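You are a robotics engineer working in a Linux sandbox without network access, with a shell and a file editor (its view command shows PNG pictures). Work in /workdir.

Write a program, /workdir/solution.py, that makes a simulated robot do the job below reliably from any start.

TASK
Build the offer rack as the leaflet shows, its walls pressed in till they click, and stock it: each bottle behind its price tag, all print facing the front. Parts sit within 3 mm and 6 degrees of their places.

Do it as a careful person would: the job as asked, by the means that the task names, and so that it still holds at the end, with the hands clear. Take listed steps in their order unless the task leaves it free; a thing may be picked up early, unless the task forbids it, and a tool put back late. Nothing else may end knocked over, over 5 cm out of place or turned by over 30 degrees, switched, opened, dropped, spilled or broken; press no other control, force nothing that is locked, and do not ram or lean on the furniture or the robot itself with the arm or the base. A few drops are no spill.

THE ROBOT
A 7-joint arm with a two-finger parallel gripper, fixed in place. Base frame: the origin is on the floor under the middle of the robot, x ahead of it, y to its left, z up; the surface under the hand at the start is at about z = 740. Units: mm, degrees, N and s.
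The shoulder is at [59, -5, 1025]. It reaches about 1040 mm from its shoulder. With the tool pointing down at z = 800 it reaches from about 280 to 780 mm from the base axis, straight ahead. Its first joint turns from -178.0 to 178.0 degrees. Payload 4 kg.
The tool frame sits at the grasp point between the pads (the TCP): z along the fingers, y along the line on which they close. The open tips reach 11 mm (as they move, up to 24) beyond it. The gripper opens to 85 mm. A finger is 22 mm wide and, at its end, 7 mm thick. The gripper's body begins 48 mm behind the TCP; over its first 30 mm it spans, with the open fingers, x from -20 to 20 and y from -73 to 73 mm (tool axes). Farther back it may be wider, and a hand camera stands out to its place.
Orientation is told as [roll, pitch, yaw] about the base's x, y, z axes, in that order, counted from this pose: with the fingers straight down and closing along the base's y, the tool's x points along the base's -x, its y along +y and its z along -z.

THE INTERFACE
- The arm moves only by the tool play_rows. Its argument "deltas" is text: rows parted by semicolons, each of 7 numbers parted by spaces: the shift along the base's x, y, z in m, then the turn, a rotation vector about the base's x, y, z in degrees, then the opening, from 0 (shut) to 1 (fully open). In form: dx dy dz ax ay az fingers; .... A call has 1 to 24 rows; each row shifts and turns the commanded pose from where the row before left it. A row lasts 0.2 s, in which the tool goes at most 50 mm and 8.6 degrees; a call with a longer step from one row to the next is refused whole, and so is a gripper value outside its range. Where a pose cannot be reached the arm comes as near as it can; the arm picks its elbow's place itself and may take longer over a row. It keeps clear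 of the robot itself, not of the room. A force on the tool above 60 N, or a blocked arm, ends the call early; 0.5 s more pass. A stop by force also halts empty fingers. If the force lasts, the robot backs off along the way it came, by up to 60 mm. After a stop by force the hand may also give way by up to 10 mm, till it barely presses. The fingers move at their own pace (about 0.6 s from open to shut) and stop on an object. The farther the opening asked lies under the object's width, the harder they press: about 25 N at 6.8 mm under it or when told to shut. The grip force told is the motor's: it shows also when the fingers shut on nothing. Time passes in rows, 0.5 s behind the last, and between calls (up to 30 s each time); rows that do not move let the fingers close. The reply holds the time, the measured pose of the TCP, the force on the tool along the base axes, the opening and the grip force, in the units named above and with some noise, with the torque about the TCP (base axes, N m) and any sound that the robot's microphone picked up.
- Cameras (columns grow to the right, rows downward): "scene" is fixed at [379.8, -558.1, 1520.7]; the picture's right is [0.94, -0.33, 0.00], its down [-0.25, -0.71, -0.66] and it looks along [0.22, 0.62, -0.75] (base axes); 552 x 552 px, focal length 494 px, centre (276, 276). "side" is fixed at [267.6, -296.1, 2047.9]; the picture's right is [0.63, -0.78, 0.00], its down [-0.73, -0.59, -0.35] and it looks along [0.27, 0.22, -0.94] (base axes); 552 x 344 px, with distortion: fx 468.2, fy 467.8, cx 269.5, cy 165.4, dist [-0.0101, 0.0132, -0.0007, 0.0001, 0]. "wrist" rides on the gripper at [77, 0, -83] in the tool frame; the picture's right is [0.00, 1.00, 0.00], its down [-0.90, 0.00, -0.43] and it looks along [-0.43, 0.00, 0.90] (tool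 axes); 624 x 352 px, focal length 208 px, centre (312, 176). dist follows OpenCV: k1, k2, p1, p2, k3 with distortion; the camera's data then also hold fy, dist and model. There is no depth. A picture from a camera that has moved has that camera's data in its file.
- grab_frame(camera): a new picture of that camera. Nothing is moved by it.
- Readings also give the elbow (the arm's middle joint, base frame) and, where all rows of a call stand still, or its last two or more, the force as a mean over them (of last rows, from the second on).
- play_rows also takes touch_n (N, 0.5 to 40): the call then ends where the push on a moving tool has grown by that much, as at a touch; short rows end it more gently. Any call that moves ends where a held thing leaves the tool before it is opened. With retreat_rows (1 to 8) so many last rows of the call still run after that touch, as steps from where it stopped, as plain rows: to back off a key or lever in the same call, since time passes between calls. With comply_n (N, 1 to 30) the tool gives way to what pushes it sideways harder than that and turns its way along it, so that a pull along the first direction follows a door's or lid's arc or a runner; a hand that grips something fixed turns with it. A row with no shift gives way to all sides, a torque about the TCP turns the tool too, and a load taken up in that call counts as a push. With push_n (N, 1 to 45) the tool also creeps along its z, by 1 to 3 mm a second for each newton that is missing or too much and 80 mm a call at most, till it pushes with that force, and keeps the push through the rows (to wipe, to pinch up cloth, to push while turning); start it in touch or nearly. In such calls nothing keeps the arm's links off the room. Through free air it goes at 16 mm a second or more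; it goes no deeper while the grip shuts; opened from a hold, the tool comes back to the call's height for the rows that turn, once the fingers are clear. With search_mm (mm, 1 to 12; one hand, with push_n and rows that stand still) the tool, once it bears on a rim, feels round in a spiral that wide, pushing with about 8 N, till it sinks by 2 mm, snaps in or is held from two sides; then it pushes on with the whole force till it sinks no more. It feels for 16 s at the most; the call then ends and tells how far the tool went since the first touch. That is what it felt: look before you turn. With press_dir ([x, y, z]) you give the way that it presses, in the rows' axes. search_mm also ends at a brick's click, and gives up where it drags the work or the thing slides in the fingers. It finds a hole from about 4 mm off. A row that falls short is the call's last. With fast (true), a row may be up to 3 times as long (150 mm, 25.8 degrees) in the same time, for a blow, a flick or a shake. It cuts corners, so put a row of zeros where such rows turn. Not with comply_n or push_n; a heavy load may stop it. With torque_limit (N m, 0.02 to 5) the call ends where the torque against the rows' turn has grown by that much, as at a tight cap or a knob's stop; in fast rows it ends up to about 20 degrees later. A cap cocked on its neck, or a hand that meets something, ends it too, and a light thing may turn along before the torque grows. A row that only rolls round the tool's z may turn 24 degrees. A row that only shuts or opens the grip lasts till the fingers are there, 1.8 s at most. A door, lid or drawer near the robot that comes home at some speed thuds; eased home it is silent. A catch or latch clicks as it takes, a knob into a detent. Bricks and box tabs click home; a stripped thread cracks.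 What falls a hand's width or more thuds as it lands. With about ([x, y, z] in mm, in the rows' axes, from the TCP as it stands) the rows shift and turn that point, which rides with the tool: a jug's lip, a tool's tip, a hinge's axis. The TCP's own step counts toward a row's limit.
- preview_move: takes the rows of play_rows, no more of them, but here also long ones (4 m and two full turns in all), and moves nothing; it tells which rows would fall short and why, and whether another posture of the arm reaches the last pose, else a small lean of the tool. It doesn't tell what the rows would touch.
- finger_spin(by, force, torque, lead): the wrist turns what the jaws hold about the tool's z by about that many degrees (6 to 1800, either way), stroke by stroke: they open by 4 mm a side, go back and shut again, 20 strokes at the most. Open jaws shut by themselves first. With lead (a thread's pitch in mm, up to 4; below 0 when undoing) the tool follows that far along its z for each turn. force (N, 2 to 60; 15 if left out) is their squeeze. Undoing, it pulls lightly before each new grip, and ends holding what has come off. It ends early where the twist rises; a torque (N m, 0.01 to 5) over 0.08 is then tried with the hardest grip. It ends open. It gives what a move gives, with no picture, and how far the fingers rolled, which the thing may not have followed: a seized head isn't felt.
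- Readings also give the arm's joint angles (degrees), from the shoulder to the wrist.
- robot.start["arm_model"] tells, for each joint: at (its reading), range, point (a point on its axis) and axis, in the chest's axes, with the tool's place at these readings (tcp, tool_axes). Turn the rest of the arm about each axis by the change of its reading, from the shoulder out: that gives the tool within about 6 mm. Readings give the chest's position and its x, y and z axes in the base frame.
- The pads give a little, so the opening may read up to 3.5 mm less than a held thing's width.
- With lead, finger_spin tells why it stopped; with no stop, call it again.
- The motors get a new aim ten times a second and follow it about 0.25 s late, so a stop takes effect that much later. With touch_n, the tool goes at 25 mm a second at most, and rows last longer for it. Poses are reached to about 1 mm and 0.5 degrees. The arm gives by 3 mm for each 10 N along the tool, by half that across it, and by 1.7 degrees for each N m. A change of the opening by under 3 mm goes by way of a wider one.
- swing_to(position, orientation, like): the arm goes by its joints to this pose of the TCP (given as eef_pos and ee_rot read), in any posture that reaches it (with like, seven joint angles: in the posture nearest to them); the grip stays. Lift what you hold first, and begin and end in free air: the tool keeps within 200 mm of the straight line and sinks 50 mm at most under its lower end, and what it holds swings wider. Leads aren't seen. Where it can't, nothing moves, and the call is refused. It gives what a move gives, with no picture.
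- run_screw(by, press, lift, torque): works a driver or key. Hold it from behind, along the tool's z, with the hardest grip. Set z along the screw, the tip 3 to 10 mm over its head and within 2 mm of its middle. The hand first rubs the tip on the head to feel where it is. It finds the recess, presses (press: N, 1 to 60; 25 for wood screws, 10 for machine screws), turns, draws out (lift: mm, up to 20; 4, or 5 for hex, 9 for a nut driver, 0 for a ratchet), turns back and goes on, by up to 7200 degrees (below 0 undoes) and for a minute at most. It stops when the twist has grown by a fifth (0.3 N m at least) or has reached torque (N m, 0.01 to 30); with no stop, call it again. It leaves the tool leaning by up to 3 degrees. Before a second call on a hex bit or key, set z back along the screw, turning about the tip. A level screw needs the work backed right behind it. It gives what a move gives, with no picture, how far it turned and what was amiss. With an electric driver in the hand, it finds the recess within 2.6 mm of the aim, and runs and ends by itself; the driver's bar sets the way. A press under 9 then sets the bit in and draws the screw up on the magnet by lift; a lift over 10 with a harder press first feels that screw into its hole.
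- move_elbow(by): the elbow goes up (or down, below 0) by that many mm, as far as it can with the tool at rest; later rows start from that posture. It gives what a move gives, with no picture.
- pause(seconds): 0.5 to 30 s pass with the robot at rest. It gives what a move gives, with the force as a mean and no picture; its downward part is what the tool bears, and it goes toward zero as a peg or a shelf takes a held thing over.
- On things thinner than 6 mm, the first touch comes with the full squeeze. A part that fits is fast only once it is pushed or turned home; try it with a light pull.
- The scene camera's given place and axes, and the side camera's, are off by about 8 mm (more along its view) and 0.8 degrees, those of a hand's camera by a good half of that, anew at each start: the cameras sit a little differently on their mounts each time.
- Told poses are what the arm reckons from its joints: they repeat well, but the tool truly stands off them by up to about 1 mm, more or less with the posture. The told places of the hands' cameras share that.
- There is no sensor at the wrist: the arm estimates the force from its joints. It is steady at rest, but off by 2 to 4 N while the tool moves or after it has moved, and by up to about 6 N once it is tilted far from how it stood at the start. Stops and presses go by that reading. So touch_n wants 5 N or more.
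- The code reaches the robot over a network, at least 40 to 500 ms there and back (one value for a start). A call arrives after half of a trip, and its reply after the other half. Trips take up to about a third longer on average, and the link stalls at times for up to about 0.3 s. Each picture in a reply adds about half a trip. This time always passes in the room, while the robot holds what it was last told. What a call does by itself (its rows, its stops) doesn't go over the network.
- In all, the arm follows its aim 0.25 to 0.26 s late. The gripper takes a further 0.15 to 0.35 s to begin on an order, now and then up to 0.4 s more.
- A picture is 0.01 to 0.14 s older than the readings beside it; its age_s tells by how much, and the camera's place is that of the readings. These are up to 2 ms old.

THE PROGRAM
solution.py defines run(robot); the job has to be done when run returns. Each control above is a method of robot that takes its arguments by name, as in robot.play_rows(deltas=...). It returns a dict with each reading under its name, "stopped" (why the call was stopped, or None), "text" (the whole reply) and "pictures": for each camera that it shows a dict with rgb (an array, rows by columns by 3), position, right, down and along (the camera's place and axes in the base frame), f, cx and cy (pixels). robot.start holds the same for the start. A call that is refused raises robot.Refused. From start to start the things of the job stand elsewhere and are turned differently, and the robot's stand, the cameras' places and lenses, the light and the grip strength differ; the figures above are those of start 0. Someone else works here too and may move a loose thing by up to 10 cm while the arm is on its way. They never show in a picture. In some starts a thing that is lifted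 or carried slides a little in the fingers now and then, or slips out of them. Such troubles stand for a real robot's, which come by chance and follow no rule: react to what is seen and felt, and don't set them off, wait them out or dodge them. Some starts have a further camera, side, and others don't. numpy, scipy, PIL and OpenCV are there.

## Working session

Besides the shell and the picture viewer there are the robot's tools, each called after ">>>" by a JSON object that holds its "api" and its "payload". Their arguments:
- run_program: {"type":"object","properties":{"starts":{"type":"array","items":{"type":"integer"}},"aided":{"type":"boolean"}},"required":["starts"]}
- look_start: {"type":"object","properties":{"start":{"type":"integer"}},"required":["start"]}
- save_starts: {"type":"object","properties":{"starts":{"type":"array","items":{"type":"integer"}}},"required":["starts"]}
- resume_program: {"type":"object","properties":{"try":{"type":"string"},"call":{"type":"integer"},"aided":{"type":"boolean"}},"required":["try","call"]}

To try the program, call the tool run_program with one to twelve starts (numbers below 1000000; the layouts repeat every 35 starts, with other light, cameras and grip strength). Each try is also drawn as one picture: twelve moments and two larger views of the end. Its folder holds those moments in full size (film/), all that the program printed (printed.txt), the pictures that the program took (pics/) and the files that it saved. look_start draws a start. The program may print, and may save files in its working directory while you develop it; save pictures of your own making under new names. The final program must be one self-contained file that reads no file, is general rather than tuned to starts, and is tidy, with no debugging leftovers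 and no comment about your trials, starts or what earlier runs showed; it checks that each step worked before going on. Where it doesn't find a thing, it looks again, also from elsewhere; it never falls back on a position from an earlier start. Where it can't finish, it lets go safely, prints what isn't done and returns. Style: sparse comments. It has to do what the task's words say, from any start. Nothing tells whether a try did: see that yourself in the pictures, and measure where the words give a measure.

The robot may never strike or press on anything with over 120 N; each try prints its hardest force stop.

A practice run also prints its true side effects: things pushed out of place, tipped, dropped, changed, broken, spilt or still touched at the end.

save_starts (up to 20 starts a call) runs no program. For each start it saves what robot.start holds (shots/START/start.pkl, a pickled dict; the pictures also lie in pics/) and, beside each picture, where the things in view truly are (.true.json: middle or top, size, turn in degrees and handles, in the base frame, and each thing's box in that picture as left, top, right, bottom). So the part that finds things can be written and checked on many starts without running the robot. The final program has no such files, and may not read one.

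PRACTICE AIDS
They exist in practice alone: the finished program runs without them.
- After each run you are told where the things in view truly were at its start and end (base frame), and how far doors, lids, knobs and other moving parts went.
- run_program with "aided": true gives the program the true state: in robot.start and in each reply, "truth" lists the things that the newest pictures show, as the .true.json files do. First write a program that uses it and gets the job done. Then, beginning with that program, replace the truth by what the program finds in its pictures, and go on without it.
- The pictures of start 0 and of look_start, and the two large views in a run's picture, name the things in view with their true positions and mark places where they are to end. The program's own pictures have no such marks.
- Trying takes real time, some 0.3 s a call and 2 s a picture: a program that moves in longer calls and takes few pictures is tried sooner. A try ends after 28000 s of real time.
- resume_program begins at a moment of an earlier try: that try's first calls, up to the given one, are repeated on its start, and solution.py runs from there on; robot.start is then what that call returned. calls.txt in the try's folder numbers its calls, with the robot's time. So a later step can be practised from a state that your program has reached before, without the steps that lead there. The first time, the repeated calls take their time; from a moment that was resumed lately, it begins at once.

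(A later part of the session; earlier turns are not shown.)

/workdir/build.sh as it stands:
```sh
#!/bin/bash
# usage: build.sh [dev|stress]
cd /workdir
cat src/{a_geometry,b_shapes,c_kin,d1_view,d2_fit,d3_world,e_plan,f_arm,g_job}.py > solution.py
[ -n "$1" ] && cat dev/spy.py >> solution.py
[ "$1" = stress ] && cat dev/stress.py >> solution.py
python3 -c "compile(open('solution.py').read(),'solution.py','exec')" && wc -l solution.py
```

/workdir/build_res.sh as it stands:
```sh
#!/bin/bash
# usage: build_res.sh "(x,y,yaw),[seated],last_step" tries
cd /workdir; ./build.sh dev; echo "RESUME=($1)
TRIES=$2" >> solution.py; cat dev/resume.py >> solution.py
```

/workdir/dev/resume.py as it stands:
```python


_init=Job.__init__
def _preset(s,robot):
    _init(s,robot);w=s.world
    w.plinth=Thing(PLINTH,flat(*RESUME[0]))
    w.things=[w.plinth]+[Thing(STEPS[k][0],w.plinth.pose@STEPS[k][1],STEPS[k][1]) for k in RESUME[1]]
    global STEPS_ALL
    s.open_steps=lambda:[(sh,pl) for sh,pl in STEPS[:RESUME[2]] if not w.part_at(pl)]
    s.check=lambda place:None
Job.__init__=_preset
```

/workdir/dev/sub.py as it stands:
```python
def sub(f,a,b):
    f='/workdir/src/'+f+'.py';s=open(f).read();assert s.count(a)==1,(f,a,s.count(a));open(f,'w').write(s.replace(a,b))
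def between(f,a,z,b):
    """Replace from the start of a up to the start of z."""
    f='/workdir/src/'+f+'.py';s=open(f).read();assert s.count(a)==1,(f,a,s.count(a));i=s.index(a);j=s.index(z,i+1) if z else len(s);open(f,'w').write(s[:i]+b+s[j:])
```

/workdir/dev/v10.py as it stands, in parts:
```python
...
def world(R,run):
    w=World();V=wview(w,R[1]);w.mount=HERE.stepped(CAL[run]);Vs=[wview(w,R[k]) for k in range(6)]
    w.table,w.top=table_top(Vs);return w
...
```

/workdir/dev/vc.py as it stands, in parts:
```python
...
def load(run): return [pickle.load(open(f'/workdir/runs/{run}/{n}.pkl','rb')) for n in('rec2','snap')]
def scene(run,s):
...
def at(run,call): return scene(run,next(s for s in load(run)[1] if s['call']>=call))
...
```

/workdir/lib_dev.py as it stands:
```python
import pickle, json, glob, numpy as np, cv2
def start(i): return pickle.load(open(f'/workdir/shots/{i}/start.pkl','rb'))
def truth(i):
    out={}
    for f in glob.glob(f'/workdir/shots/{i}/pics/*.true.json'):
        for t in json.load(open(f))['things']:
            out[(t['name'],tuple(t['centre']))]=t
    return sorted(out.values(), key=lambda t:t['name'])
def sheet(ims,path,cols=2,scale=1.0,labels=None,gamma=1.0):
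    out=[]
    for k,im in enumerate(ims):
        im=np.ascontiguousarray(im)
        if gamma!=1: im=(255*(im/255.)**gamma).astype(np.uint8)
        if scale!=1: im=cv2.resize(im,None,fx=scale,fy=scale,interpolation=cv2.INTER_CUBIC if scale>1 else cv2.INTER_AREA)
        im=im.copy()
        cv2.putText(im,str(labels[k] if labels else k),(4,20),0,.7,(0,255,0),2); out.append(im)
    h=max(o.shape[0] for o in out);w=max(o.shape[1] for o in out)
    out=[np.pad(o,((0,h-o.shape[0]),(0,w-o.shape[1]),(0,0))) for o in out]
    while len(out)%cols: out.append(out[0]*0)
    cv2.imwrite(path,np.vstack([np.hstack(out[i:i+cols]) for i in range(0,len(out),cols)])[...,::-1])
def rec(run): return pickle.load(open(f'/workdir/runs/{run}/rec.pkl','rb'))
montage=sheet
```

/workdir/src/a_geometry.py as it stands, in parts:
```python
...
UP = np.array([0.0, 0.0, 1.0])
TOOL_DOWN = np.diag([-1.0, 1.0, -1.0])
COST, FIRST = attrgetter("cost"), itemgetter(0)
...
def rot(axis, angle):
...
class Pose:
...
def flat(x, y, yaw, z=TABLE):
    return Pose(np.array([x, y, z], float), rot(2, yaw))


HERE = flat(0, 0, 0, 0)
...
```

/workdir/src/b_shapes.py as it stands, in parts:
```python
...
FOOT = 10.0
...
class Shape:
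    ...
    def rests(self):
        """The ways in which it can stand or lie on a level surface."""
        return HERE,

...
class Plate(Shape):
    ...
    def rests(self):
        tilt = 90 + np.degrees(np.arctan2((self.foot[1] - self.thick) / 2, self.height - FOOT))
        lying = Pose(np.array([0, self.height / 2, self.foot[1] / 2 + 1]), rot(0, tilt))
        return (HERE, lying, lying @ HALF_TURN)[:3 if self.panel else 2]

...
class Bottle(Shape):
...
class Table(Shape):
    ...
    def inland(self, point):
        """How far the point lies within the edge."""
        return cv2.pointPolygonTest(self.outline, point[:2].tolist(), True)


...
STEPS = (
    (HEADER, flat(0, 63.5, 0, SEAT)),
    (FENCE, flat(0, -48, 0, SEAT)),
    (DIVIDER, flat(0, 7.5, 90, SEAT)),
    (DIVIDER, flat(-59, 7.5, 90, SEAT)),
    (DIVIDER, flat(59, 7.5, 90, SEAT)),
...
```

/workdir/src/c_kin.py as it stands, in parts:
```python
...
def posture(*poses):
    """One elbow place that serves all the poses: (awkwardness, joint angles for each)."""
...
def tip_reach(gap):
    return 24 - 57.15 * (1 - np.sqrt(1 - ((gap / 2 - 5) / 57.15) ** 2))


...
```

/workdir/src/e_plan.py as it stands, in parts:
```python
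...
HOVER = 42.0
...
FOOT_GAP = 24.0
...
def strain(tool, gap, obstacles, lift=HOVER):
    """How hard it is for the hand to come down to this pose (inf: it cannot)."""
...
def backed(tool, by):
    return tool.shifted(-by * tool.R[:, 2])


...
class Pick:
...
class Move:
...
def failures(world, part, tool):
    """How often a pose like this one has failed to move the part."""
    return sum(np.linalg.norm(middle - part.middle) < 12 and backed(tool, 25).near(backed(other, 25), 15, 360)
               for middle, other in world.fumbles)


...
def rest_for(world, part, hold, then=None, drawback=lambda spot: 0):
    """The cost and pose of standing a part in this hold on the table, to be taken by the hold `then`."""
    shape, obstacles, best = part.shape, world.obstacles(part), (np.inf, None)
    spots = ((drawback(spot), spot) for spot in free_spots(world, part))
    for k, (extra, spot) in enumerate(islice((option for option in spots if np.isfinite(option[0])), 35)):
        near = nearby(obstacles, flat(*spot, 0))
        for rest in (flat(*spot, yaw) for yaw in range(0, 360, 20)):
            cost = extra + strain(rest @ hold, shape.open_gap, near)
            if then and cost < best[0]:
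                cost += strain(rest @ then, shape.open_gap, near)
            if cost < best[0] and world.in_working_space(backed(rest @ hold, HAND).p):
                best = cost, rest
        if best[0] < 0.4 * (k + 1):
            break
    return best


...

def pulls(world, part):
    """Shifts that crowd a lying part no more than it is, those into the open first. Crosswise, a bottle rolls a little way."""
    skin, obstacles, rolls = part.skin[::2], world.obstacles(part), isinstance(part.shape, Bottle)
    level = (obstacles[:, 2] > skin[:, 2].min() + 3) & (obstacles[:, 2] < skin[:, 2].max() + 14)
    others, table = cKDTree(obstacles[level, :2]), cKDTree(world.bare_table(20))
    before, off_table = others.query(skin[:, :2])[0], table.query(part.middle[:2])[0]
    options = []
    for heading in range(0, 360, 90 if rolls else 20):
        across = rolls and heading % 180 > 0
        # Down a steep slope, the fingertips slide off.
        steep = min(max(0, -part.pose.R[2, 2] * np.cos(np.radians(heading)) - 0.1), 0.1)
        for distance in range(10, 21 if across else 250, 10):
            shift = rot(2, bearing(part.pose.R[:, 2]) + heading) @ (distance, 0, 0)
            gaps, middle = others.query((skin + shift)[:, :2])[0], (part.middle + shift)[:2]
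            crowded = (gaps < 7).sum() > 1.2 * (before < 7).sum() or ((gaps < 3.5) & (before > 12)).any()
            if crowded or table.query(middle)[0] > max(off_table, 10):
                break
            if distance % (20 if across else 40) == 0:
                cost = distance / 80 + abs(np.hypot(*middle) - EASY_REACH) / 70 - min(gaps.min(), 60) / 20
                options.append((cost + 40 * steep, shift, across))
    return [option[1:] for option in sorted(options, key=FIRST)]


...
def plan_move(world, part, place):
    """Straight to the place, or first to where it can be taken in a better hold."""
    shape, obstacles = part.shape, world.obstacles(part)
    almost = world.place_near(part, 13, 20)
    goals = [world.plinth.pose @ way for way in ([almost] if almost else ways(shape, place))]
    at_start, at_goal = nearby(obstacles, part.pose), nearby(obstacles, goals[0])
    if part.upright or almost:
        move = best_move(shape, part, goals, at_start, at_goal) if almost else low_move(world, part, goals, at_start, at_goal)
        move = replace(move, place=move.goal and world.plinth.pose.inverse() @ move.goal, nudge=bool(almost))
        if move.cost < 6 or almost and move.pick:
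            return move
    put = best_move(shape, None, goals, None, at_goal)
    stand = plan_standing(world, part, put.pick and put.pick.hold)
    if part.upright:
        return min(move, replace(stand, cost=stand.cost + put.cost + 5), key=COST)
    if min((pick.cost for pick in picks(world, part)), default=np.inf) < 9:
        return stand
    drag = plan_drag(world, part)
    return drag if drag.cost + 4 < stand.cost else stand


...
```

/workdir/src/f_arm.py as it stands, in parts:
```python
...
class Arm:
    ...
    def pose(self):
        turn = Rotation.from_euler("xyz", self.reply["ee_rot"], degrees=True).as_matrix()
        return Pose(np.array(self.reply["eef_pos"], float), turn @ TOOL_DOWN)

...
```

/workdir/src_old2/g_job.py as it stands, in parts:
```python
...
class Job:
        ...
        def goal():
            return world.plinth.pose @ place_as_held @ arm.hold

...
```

```bash
cd /workdir; grep -n "by_foot\|FOOT_GAP\|foot_holds\|rest_for" src/*.py; grep -n -E "^#|PIC" runs/029_start336/log.txt | grep -n -A28 "DROP lutein" | cut -c1-160; cat src/a_geometry.py | sed -n '1,110p'
```

```text
src/b_shapes.py:117:    def foot_holds(self):
src/e_plan.py:7:FOOT_GAP = 24.0
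src/e_plan.py:40:    by_foot: bool = False
src/e_plan.py:140:    for hold, cost in part.shape.foot_holds() if isinstance(part.shape, Plate) else ():
src/e_plan.py:143:            options.append(Pick(cost + strain(tool.raised(4), FOOT_GAP, near), hold, tool, tool, FOOT_GAP, True))
src/e_plan.py:159:def rest_for(world, part, hold, then=None, drawback=lambda spot: 0):
src/e_plan.py:186:            room = min(hand_clearance(level, FOOT_GAP, near), hand_clearance(backed(level, 40), FOOT_GAP, near),
src/e_plan.py:199:        if pick.by_foot and pick.cost < best.cost:
src/e_plan.py:205:            cost, rest = rest_for(world, part, pick.hold, then, **options)
src/e_plan.py:297:    for pick in [pick for pick in picks(world, part) if pick.by_foot][:1]:
src/g_job.py:105:        stages, force = ((15, -5), 5) if pick.by_foot else ((15, 0), 9)
src/g_job.py:111:        width = FOOT if pick.by_foot else part.shape.width
src/g_job.py:215:                    self.stand(not last_resort and rest_for(self.world, arm.part, arm.hold)[1] or arm.origin)
311:795:# DROP lutein bottle row 8 of 14 over [8, 9, 10, 11] seated 10
312-797:# MISHAP in advance the lutein bottle slipped out of the fingers
313-801:606 PIC
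314-803:608 PIC
315-805:610 PIC
316-807:612 PIC
317-809:614 PIC
318-811:616 PIC
319-812:# found 6 missing [] 
320-813:#   plinth at [498, 224, 751] e[0.7, -0.1, 0.0] yaw 0.4 tilt 0/0 
321-814:#   leaflet unseen 
322-815:#   leaflet unseen 
323-816:#   lutein bottle at [658, 145, 784] e[0.2, 0.3, 2.0] yaw 46.3 tilt 180/180 askew
324-818:618 PIC
325-820:620 PIC
326-824:624 PIC
327-825:# confirm 3 lutein bottle at [659, 145, 784] e[0.6, 0.3, 1.8] yaw 46.3 tilt 180/180 askew
328-826:# examined 3 lutein bottle at [659, 145, 784] e[0.6, 0.3, 1.8] yaw 46.3 tilt 180/180 askew
329-833:# dragged lutein bottle [-24.0, 32.0, 0.0] cost 40 lean 0
330-836:633 PIC
331-838:635 PIC
332-840:637 PIC
333-841:# confirm 3 lutein bottle at [636, 175, 784] e[0.0, -0.0, 1.9] yaw 46.3 tilt 180/180 askew
334-842:# examined 3 lutein bottle at [636, 175, 784] e[0.0, -0.0, 1.9] yaw 46.3 tilt 180/180 askew
335-848:# dragged lutein bottle [2.0, -40.0, 0.0] cost 40 lean 0
336-851:645 PIC
337-853:647 PIC
338-855:649 PIC
339-856:# confirm 3 lutein bottle at [639, 138, 784] e[1.1, -0.3, 1.7] yaw 46.3 tilt 180/180 askew
"""Build and stock the offer rack, guided by the wrist camera. Units: mm, degrees, N."""
from collections import Counter, defaultdict
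from dataclasses import dataclass, replace
from functools import cached_property, lru_cache, partial, reduce
from heapq import heappop, heappush
from itertools import count, islice, pairwise, product
from operator import attrgetter, itemgetter

import cv2
import numpy as np
from scipy.ndimage import gaussian_filter, gaussian_filter1d, maximum_filter1d
from scipy.spatial import ConvexHull, cKDTree
from scipy.spatial.transform import Rotation

TABLE = 740.0
UP = np.array([0.0, 0.0, 1.0])
TOOL_DOWN = np.diag([-1.0, 1.0, -1.0])
COST, FIRST = attrgetter("cost"), itemgetter(0)


def wrap(angle, period=360):
    return (angle + period / 2) % period - period / 2


def rot(axis, angle):
    c, s = np.cos(np.radians(angle)), np.sin(np.radians(angle))
    i, j = (axis + 1) % 3, (axis + 2) % 3
    m = np.zeros(np.shape(angle) + (3, 3))
    m[..., axis, axis] = 1
    m[..., i, i] = m[..., j, j] = c
    m[..., j, i], m[..., i, j] = s, -s
    return m


def unit(v):
    return v / (np.linalg.norm(v, axis=-1, keepdims=True) + 1e-9)


def bearing(v):
    return float(np.degrees(np.arctan2(v[1], v[0])))


def roll_pitch_yaw(R):
    yaw = bearing(R[:, 0])
    rest = rot(2, -yaw) @ R
    return [bearing((rest[1, 1], -rest[1, 2])), bearing((rest[0, 0], -rest[2, 0])), yaw]


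@dataclass(frozen=True, eq=False)
class Pose:
    p: np.ndarray
    R: np.ndarray

    def __matmul__(self, other):
        return Pose(self.p + self.R @ other.p, self.R @ other.R)

    def inverse(self):
        return Pose(-self.R.T @ self.p, self.R.T)

    def apply(self, points):
        return points @ self.R.T + self.p

    def local(self, points):
        return (points - self.p) @ self.R

    def shifted(self, by):
        return Pose(self.p + by, self.R)

    def raised(self, by):
        return self.shifted(by * UP)

    def step_to(self, other):
        turn = Rotation.from_matrix(other.R @ self.R.T).as_rotvec(degrees=True)
        return np.r_[other.p - self.p, turn]

    def near(self, other, distance, angle):
        step = self.step_to(other)
        return np.linalg.norm(step[:3]) < distance and np.linalg.norm(step[3:]) < angle

    def stepped(self, step):
        return Pose(self.p + step[:3], Rotation.from_rotvec(step[3:], degrees=True).as_matrix() @ self.R)

    @property
    def yaw(self):
        return bearing(self.R[:, 0])

    @property
    def lean(self):
        return float(np.degrees(np.arccos(min(1.0, abs(self.R[2, 2])))))


def flat(x, y, yaw, z=TABLE):
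    return Pose(np.array([x, y, z], float), rot(2, yaw))


HERE = flat(0, 0, 0, 0)


def dot(a, b):
    return (a * b).sum(-1)


def sheet(corner, u, v, step):
    """Points that cover the parallelogram spanned by u and v."""
    a, b = (np.linspace(0, 1, int(np.linalg.norm(w) / step) + 2) for w in (u, v))
    return (np.add(corner, a[:, None, None] * u) + b[:, None] * v).reshape(-1, 3)


def ring(radius, z, sides=32):
    return radius * rot(2, np.arange(sides) * 360 / sides)[:, :, 0] + z * UP
```

```bash
cd /workdir; python3 - <<'E'
exec(open('/workdir/dev/sub.py').read())
sub('e_plan','''    by_foot: bool = False

''','''    width: float = None

    @property
    def by_foot(self):
        return self.width == FOOT

''')
sub('e_plan','hold, tool, tool, FOOT_GAP, True))','hold, tool, tool, FOOT_GAP, FOOT))')
sub('e_plan','def rest_for(world, part, hold, then=None, drawback=lambda spot: 0):','def rest_for(world, part, hold, then=None, drawback=lambda spot: 0, attitude=HERE):')
sub('e_plan','for rest in (flat(*spot, yaw) for yaw in range(0, 360, 20)):','for rest in (flat(*spot, yaw) @ attitude for yaw in range(0, 360, 20)):')
sub('e_plan','''def pulls(world, part):''','''def plan_laying(world, part):
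    """A bottle on its cap is taken round its body and laid down in the open, where the cap can be got at."""
    obstacles, width, options = world.obstacles(part), 2 * Bottle.radius, []
    others = cKDTree(obstacles[:, :2])
    for turn in range(0, 360, 15):
        R = rot(2, turn) @ rot(1, 135) @ TOOL_DOWN
        hold = Pose(22 * UP - (tip_reach(width) - 11) * R[:, 2], R)
        tool, gap = part.pose @ hold, width + 16
        cost = strain(tool, gap, obstacles) + posture(backed(tool, HOVER))[0] + 9 * failures(world, part, tool)
        options.append((cost, Pick(cost, hold, tool, tool, gap, width), turn))
    _, pick, turn = min(options, key=FIRST)
    cost, rest = rest_for(world, part, pick.hold, attitude=part.shape.rests()[1] @ flat(0, 0, 90 - turn, 0),
                          drawback=lambda spot: 0 if others.query(spot)[0] > 70 < world.table.shape.inland(spot) else np.inf)
    return Move(pick.cost + cost, pick, rest) if np.isfinite(pick.cost + cost) else Move(np.inf)


def pulls(world, part):''')
sub('e_plan','''    shape, obstacles = part.shape, world.obstacles(part)
    almost =''','''    shape, obstacles = part.shape, world.obstacles(part)
    if isinstance(shape, Bottle) and part.pose.R[2, 2] < -0.8:
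        return plan_laying(world, part)
    almost =''')
sub('g_job','width = FOOT if pick.by_foot else part.shape.width','width = pick.width or part.shape.width')
E
cat > dev/lay.py <<'E'
exec(open('dev/vc.py').read())
run='029_start336'
for call in (624,637,700,760):
    s=[s for s in load(run)[1] if s['call']<=call+1 and s['kind']=='confirm'][-1]
    w,views,th,held=scene(run,dict(s,views=[]))
    t=time.time();m=plan_move(w,th,STEPS[10][1])
    print(th.middle,m.cost,m.pick and (m.pick.entry.p,m.pick.entry.R[:,2],m.goal.p,(m.goal@m.pick.hold).p,(m.goal@m.pick.hold).R[:,2]),time.time()-t)
    th.pose,th.askew=m.goal,False
    m=plan_move(w,th,STEPS[10][1]);print('  then',m.cost,m.stroke)
E
python3 dev/lay.py; sed -n '795,812p' runs/029_start336/log.txt | cut -c1-140; sed -n '600,606p' runs/029_start336/calls.txt | cut -c1-120; grep -h "plinth at" runs/029_start336/log.txt | tail -1; python3 -c "
import pickle
R=pickle.load(open('runs/029_start336/rec2.pkl','rb'));print([t for t in R[606][1]['truth'] if 'plinth' in t['name']])"
```

```text
[658.24 145.33 783.99] 0.033529882608194256 (array([660.49, 139.04, 811.28]), array([-0.23,  0.66, -0.71]), array([658.54,  90.06, 764.5 ]), array([653.33, 104.38, 771.27]), array([-0.24,  0.66, -0.71])) 0.12968778610229492
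  then 7.299033419519299 None
[646.45 161.22 783.83] 0.03581934183866253 (array([648.82, 154.94, 811.11]), array([-0.24,  0.66, -0.71]), array([658.54, 114.06, 764.5 ]), array([653.33, 128.38, 771.27]), array([-0.24,  0.66, -0.71])) 0.0968320369720459
  then 7.351762534863537 None
[611.44 107.5  784.03] 0.01612177748885705 (array([614.46, 101.58, 811.33]), array([-0.32,  0.63, -0.71]), array([587.32,  18.56, 764.5 ]), array([577.53,   6.89, 771.27]), array([-0.45, -0.54, -0.71])) 0.11650252342224121
  then 6.907228521153894 None
[557.46  12.45 783.7 ] 0.009143341352617872 (array([561.15,  17.77, 811.04]), array([-0.39, -0.58, -0.71]), array([574.54,  49.94, 764.5 ]), array([569.33,  35.62, 771.27]), array([-0.24, -0.66, -0.71])) 0.06828618049621582
  then 6.362989687382074 None
# DROP lutein bottle row 8 of 14 over [8, 9, 10, 11] seated 10
602 t1526.7 follow<travel<travel<carry_to  [515.0, 176.0, 945.2] [0.1, -10.0, 32.5] F[2.6, -0.3, -0.8] g0.0/15.3 q[63, 36, 69, 99, -44, 64, 
# MISHAP in advance the lutein bottle slipped out of the fingers
603 t1527.8 follow<withdraw<recover  [514.7, 175.5, 970.1] [0.1, -10.0, 32.5] F[0.6, 0.4, -1.0] g0.0/15.2 q[64, 35, 71, 97, -42, 67, -131]  
604 t1542.8 swing<travel<travel<views_from<survey  [430.2, 131.5, 1060.6] [0.1, 0.1, -10.8] F[2.6, -2.2, 0.4] g0.0/15.4 q[21, 12, 2, 90, -1,
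605 t1544.5 grip<views_from<survey<recover  [430.3, 131.5, 1059.7] [0.1, 0.1, -10.8] F[2.5, -1.7, 0.9] g85.2/0.1 q[21, 12, 2, 91, -1, 78, 15
606 PIC
607 t1547.3 swing<travel<travel<views_from<survey  [301.2, 334.3, 1059.6] [0.1, 0.1, 19.9] F[2.1, -1.3, 0.7] g85.2/0.1 q[52, 14, -3, 87, 1, 
608 PIC
609 t1551.7 swing<travel<travel<views_from<survey  [436.1, -109.3, 1059.9] [0.1, 0.2, -41.9] F[1.8, -0.7, 0.8] g85.2/0.1 q[-16, 12, 1, 91, 0
610 PIC
611 t1560.7 swing<travel<travel<views_from<survey  [686.8, -71.5, 1070.6] [0.3, 11.9, 173.9] F[0.7, -0.1, -0.6] g85.2/0.0 q[-6, 37, 2, 51, -
612 PIC
613 t1563.2 swing<travel<travel<views_from<survey  [656.1, 213.3, 1070.3] [0.3, 11.9, -162.2] F[1.8, -0.5, 0.8] g85.2/0.1 q[20, 37, 0, 50, 1
614 PIC
615 t1566.4 swing<travel<travel<views_from<survey  [513.2, 460.5, 1070.4] [0.2, 12.0, -138.2] F[1.6, -1.9, -0.9] g85.2/0.1 q[46, 40, -1, 46,
616 PIC
# found 6 missing [] 
600 1516.8 s play_rows
601 1522.4 s play_rows
602 1526.7 s play_rows
603 1527.8 s play_rows
604 1542.8 s swing_to
605 1544.5 s play_rows
606 1544.8 s grab_frame
#   plinth at [498, 224, 751] e[0.7, -0.0, 0.0] yaw 0.5 tilt 0/0 
[{'name': 'rack plinth', 'centre': [497.0, 224.0, 751.0], 'size': [152.0, 172.0, 22.0], 'yaw': -13.0, 'tilt': 0, 'foot_top_z': [740.0, 762.0]}]
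```

```bash
cd /workdir; ./build_res.sh "(497,224,-13),[0,1,2,3,4,5,6,7,8,9],11" 10; python3 -c "import ast;ast.parse(open('solution.py').read())"
```

```text
2594 solution.py
```

>>> {"api": "resume_program", "payload": {"try": "029_start336", "call": 605, "aided": true}}

```text
start 336: the program ran to its end; ended at 1896 s after 145 calls; force stops 0; side effects: none; picture: runs/030_start336/film.png
truly, at the start (base frame, mm): rack plinth middle [497.0, 224.0, 751.0], turned -13.0 degrees; brown price tag middle [462.0, -41.0, 758.0], turned -104.0 degrees; small iron bottle middle [663.0, 176.0, 782.0], turned -153.0 degrees; small iron bottle middle [748.0, 43.0, 782.0], turned 15.0 degrees; purple price tag middle [421.0, 25.0, 758.0], turned -88.0 degrees; small lutein bottle middle [536.0, 9.0, 782.0], turned -87.0 degrees; small lutein bottle middle [609.0, 77.0, 782.0], turned -90.0 degrees; grey divider middle [484.0, 405.0, 768.0], turned -81.0 degrees; grey divider middle [480.0, 357.0, 768.0], turned -94.0 degrees; grey divider middle [483.0, 471.0, 768.0], turned -113.0 degrees; blue front fence middle [656.0, 316.0, 762.0], turned 91.0 degrees; red header board middle [705.0, 367.0, 834.0], turned -97.0 degrees; short post middle [534.0, -240.0, 784.0], turned -90.0 degrees; long post middle [619.0, -240.0, 809.0], turned -90.0 degrees; brass bearing middle [444.0, -240.0, 745.0], turned 90.0 degrees; orange turntable middle [479.0, -375.0, 759.0], turned -90.0 degrees
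truly, at the end (base frame, mm): rack plinth middle [497.0, 224.0, 751.0], turned -13.0 degrees; brown price tag middle [453.0, 163.0, 770.0], turned -13.0 degrees; small iron bottle middle [476.0, 265.0, 805.0], turned -12.0 degrees; small iron bottle middle [465.0, 212.0, 805.0], turned -12.0 degrees; purple price tag middle [511.0, 150.0, 770.0], turned -13.0 degrees; small lutein bottle middle [523.0, 198.0, 805.0], turned -13.0 degrees; small lutein bottle middle [534.0, 251.0, 805.0], turned -12.0 degrees; grey divider middle [499.0, 231.0, 780.0], turned -12.0 degrees; grey divider middle [557.0, 218.0, 780.0], turned -13.0 degrees; grey divider middle [441.0, 244.0, 780.0], turned -13.0 degrees; blue front fence middle [487.0, 177.0, 774.0], turned -13.0 degrees; red header board middle [511.0, 285.0, 846.0], turned -13.0 degrees
the lutein bottle slipped out of the fingers
The rack is built and stocked.
offs 0.4/0 0.8/0 0.9/1 1.3/1 0.7/1 1.8/0 walls 0.9 real 304 cpu 25 pics 35
```

```bash
cd /workdir; grep -E "^#|thud" runs/030_start336/log.txt | grep -v "^#   [lp][el][ai]" | cut -c1-150
```

```text
# found 6 missing [] 
#   lutein bottle at [661, 147, 782] e[2.8, 1.7, 0.2] yaw 19.4 tilt 177/180 askew
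# found 10 missing [] 
#   lutein bottle at [659, 144, 784] e[0.8, -0.6, 2.1] yaw 38.1 tilt 179/180 askew
# confirm 3 lutein bottle at [658, 145, 784] e[0.4, 0.3, 1.9] yaw 38.1 tilt 179/180 askew
# examined 3 lutein bottle at [658, 145, 784] e[0.4, 0.3, 1.9] yaw 38.1 tilt 179/180 askew
# confirm 4 lutein bottle at [659, 146, 784] e[1.1, 0.6, 1.9] yaw 38.0 tilt 178/180 askew
# took lutein bottle lean 45 cost 0.0 gap 65 foot False tipped False
# confirm 3 lutein bottle at [561, 34, 764] e[0.7, -0.4, 0.5] yaw -0.7 tilt 90/90
# examined 3 lutein bottle at [561, 34, 764] e[0.7, -0.4, 0.5] yaw -0.7 tilt 90/90
# confirm 4 lutein bottle at [561, 33, 764] e[0.8, -0.7, 0.5] yaw -0.5 tilt 90/90
# took lutein bottle lean 80 cost 5.7 gap 60 foot False tipped False
# MISHAP in advance the lutein bottle slipped out of the fingers
# found 6 missing [] 
#   lutein bottle at [684, 115, 764] e[2.9, -2.4, -0.5] yaw -0.4 tilt 90/90
# confirm 3 lutein bottle at [682, 116, 764] e[1.3, -0.8, -0.5] yaw -0.3 tilt 90/90
# examined 3 lutein bottle at [682, 116, 764] e[1.3, -0.8, -0.5] yaw -0.3 tilt 90/90
# confirm 4 lutein bottle at [682, 116, 764] e[1.1, -0.9, -0.5] yaw -0.3 tilt 90/90
# took lutein bottle lean 60 cost 4.4 gap 60 foot False tipped False
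# confirm 2 lutein bottle at [561, 11, 782] e[0.8, 0.6, 0.5] yaw -45.0 tilt 0/0
# examined 2 lutein bottle at [561, 11, 782] e[0.8, 0.6, 0.5] yaw -0.2 tilt 0/0
# confirm 3 lutein bottle at [561, 11, 782] e[0.9, 1.3, 0.5] yaw -0.2 tilt 0/0
# took lutein bottle lean 10 cost 0.0 gap 60 foot False tipped False
# confirm 1 plinth at [498, 224, 751] e[1.1, 0.0, 0.0] yaw 0.2 tilt 0/0
# confirm 2 lutein bottle at [524, 198, 804] e[0.9, 0.5, -0.5] yaw 0.2 tilt 0/0
# examined 2 lutein bottle at [524, 198, 804] e[0.9, 0.5, -0.5] yaw 1.4 tilt 0/0
# ACCEPT 10 1 True off [1.6, -0.1, 0.0] 0.8 true ([1.7, 0.0, 0.5], 0, 0)
```

```bash
cd /workdir; ./build.sh; awk 'length>128{print FILENAME": "FNR": "length}' solution.py; python3 -m pyflakes solution.py 2>&1 | head; python3 - <<'E'
import ast,re,collections
src=open('/workdir/solution.py').read();t=ast.parse(src)
names=collections.Counter(re.findall(r'[A-Za-z_]\w*',src))
for n in ast.walk(t):
    if isinstance(n,(ast.FunctionDef,ast.ClassDef)) and names[n.name]<2: print('unused',n.name)
    if isinstance(n,ast.Name) and isinstance(n.ctx,ast.Store) and names[n.id]<2: print('unused var',n.id,n.lineno)
    if isinstance(n,ast.Attribute) and isinstance(n.ctx,ast.Store) and names[n.attr]<2: print('unused attr',n.attr,n.lineno)
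    if isinstance(n,ast.alias) and names[(n.asname or n.name)]<2: print('unused import',n.name)
E
grep -n "#" solution.py | cut -c1-150; grep -n -i -E "open\(|pickle|truth|start [0-9]|trial" solution.py | cut -c1-140 | head -30
```

```text
2507 solution.py
python3.13: No module named pyflakes
unused __matmul__
146:# ---------------------------------------------------------------- the parts
147:# A part's frame stands under its middle, with x along its length and the print facing -y.
279:        # The label's light print: from and to which angle and height, and how light.
372:# The leaflet's steps, each with its place in the plinth's frame.
389:# The shifts and turns, along the base's axes, in which a pose may be unknown.
440:# ---------------------------------------------------------------- arm and hand model
547:# ---------------------------------------------------------------- pictures
549:# Each paint's shades: share, then mean and spread of log red/green, blue/green and brightness against wood.
573:# Further shades for level faces that are seen from straight above, and how narrow their glare is.
682:# ---------------------------------------------------------------- fitting shapes to pictures
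957:# ---------------------------------------------------------------- what stands where
1120:    # ------------------------------------------------------------ finding
1203:        # What bears or hides a part may be known only the second time round.
1265:    # ------------------------------------------------------------ keeping track
1376:# ---------------------------------------------------------------- planning
1612:        # Down a steep slope, the fingertips slide off.
1979:# ---------------------------------------------------------------- arm control
2150:# ---------------------------------------------------------------- the job
2152:# Survey poses: distance and bearing from the base, height, turn about the tool, outward tilt.
2183:    # ------------------------------------------------------------ looking
2221:            # An alarm that two surveys have not borne out is not heeded again.
2238:    # ------------------------------------------------------------ handling
2326:            # Its end must miss the top of the fence, so it keeps a little towards the header board.
2390:    # ------------------------------------------------------------ the steps
1279:    def refit(self, backdrops, thing, trial, grains=()):
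1280:        """The trial thing moved to its best fit close by, and the merit of that."""
1281:        shape, spreads = trial.shape, (3, 3, 2, 2, 1.5, 1) if trial.askew else (3, 2, 2, 1.2)
1282:        _, trial.pose = search(shape.patches, [*backdrops, *grains], trial.pose, trial.freedom, spreads, shape.height / 2 * UP)
1283:        for _ in range(1 + 2 * trial.askew):
1284:            refine([backdrop.view for backdrop in backdrops], [trial], self.scene(thing), 3 * trial.freedom)
1286:            trial.pose = trial.pose @ flat(0, 0, (trial.pose.inverse() @ thing.pose).yaw, 0)
1287:        return quality(backdrops, trial) + closeness(backdrops, trial), trial
1293:        trials = [fit.tumbled(rot(1, flip) @ rot(0, tilt)) for flip, tilt in product(flips, tilts)]
1294:        fits = [self.refit(backdrops, thing, trial) for trial in trials]
1303:        def merit(trial):
1304:            return quality(backdrops, trial) + 2 * closeness(backdrops, trial) - 0.4 * (not self.could_be(trial, thing))
1307:        grains, trials = [Grain(backdrop, shape) for backdrop in backdrops], [fit]
1312:            trials.append(self.refit(backdrops, thing, Thing(shape, pose, askew=True), grains)[1])
1313:        for trial, flip in product(sorted(trials, key=merit)[-4:], (0, 180)):
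1314:            trials.append(self.refit(backdrops, thing, trial.tumbled(rot(1, flip)), grains)[1])
1315:        return max(trials, key=lambda trial: merit(trial) - 0.1 * trial.askew + 0.05 * (trial is fit))
1324:        trials = [replace(thing)]
1327:                trials.append(replace(thing, pose=thing.pose.raised(FOOT)))
1329:                trials.append(replace(thing, pose=thing.pose @ HALF_TURN))
1331:            trials += [level for level in thing.levelled() if self.could_be(level, thing)]
1332:        fits = (self.refit(backdrops, thing, trial) for trial in trials)
```

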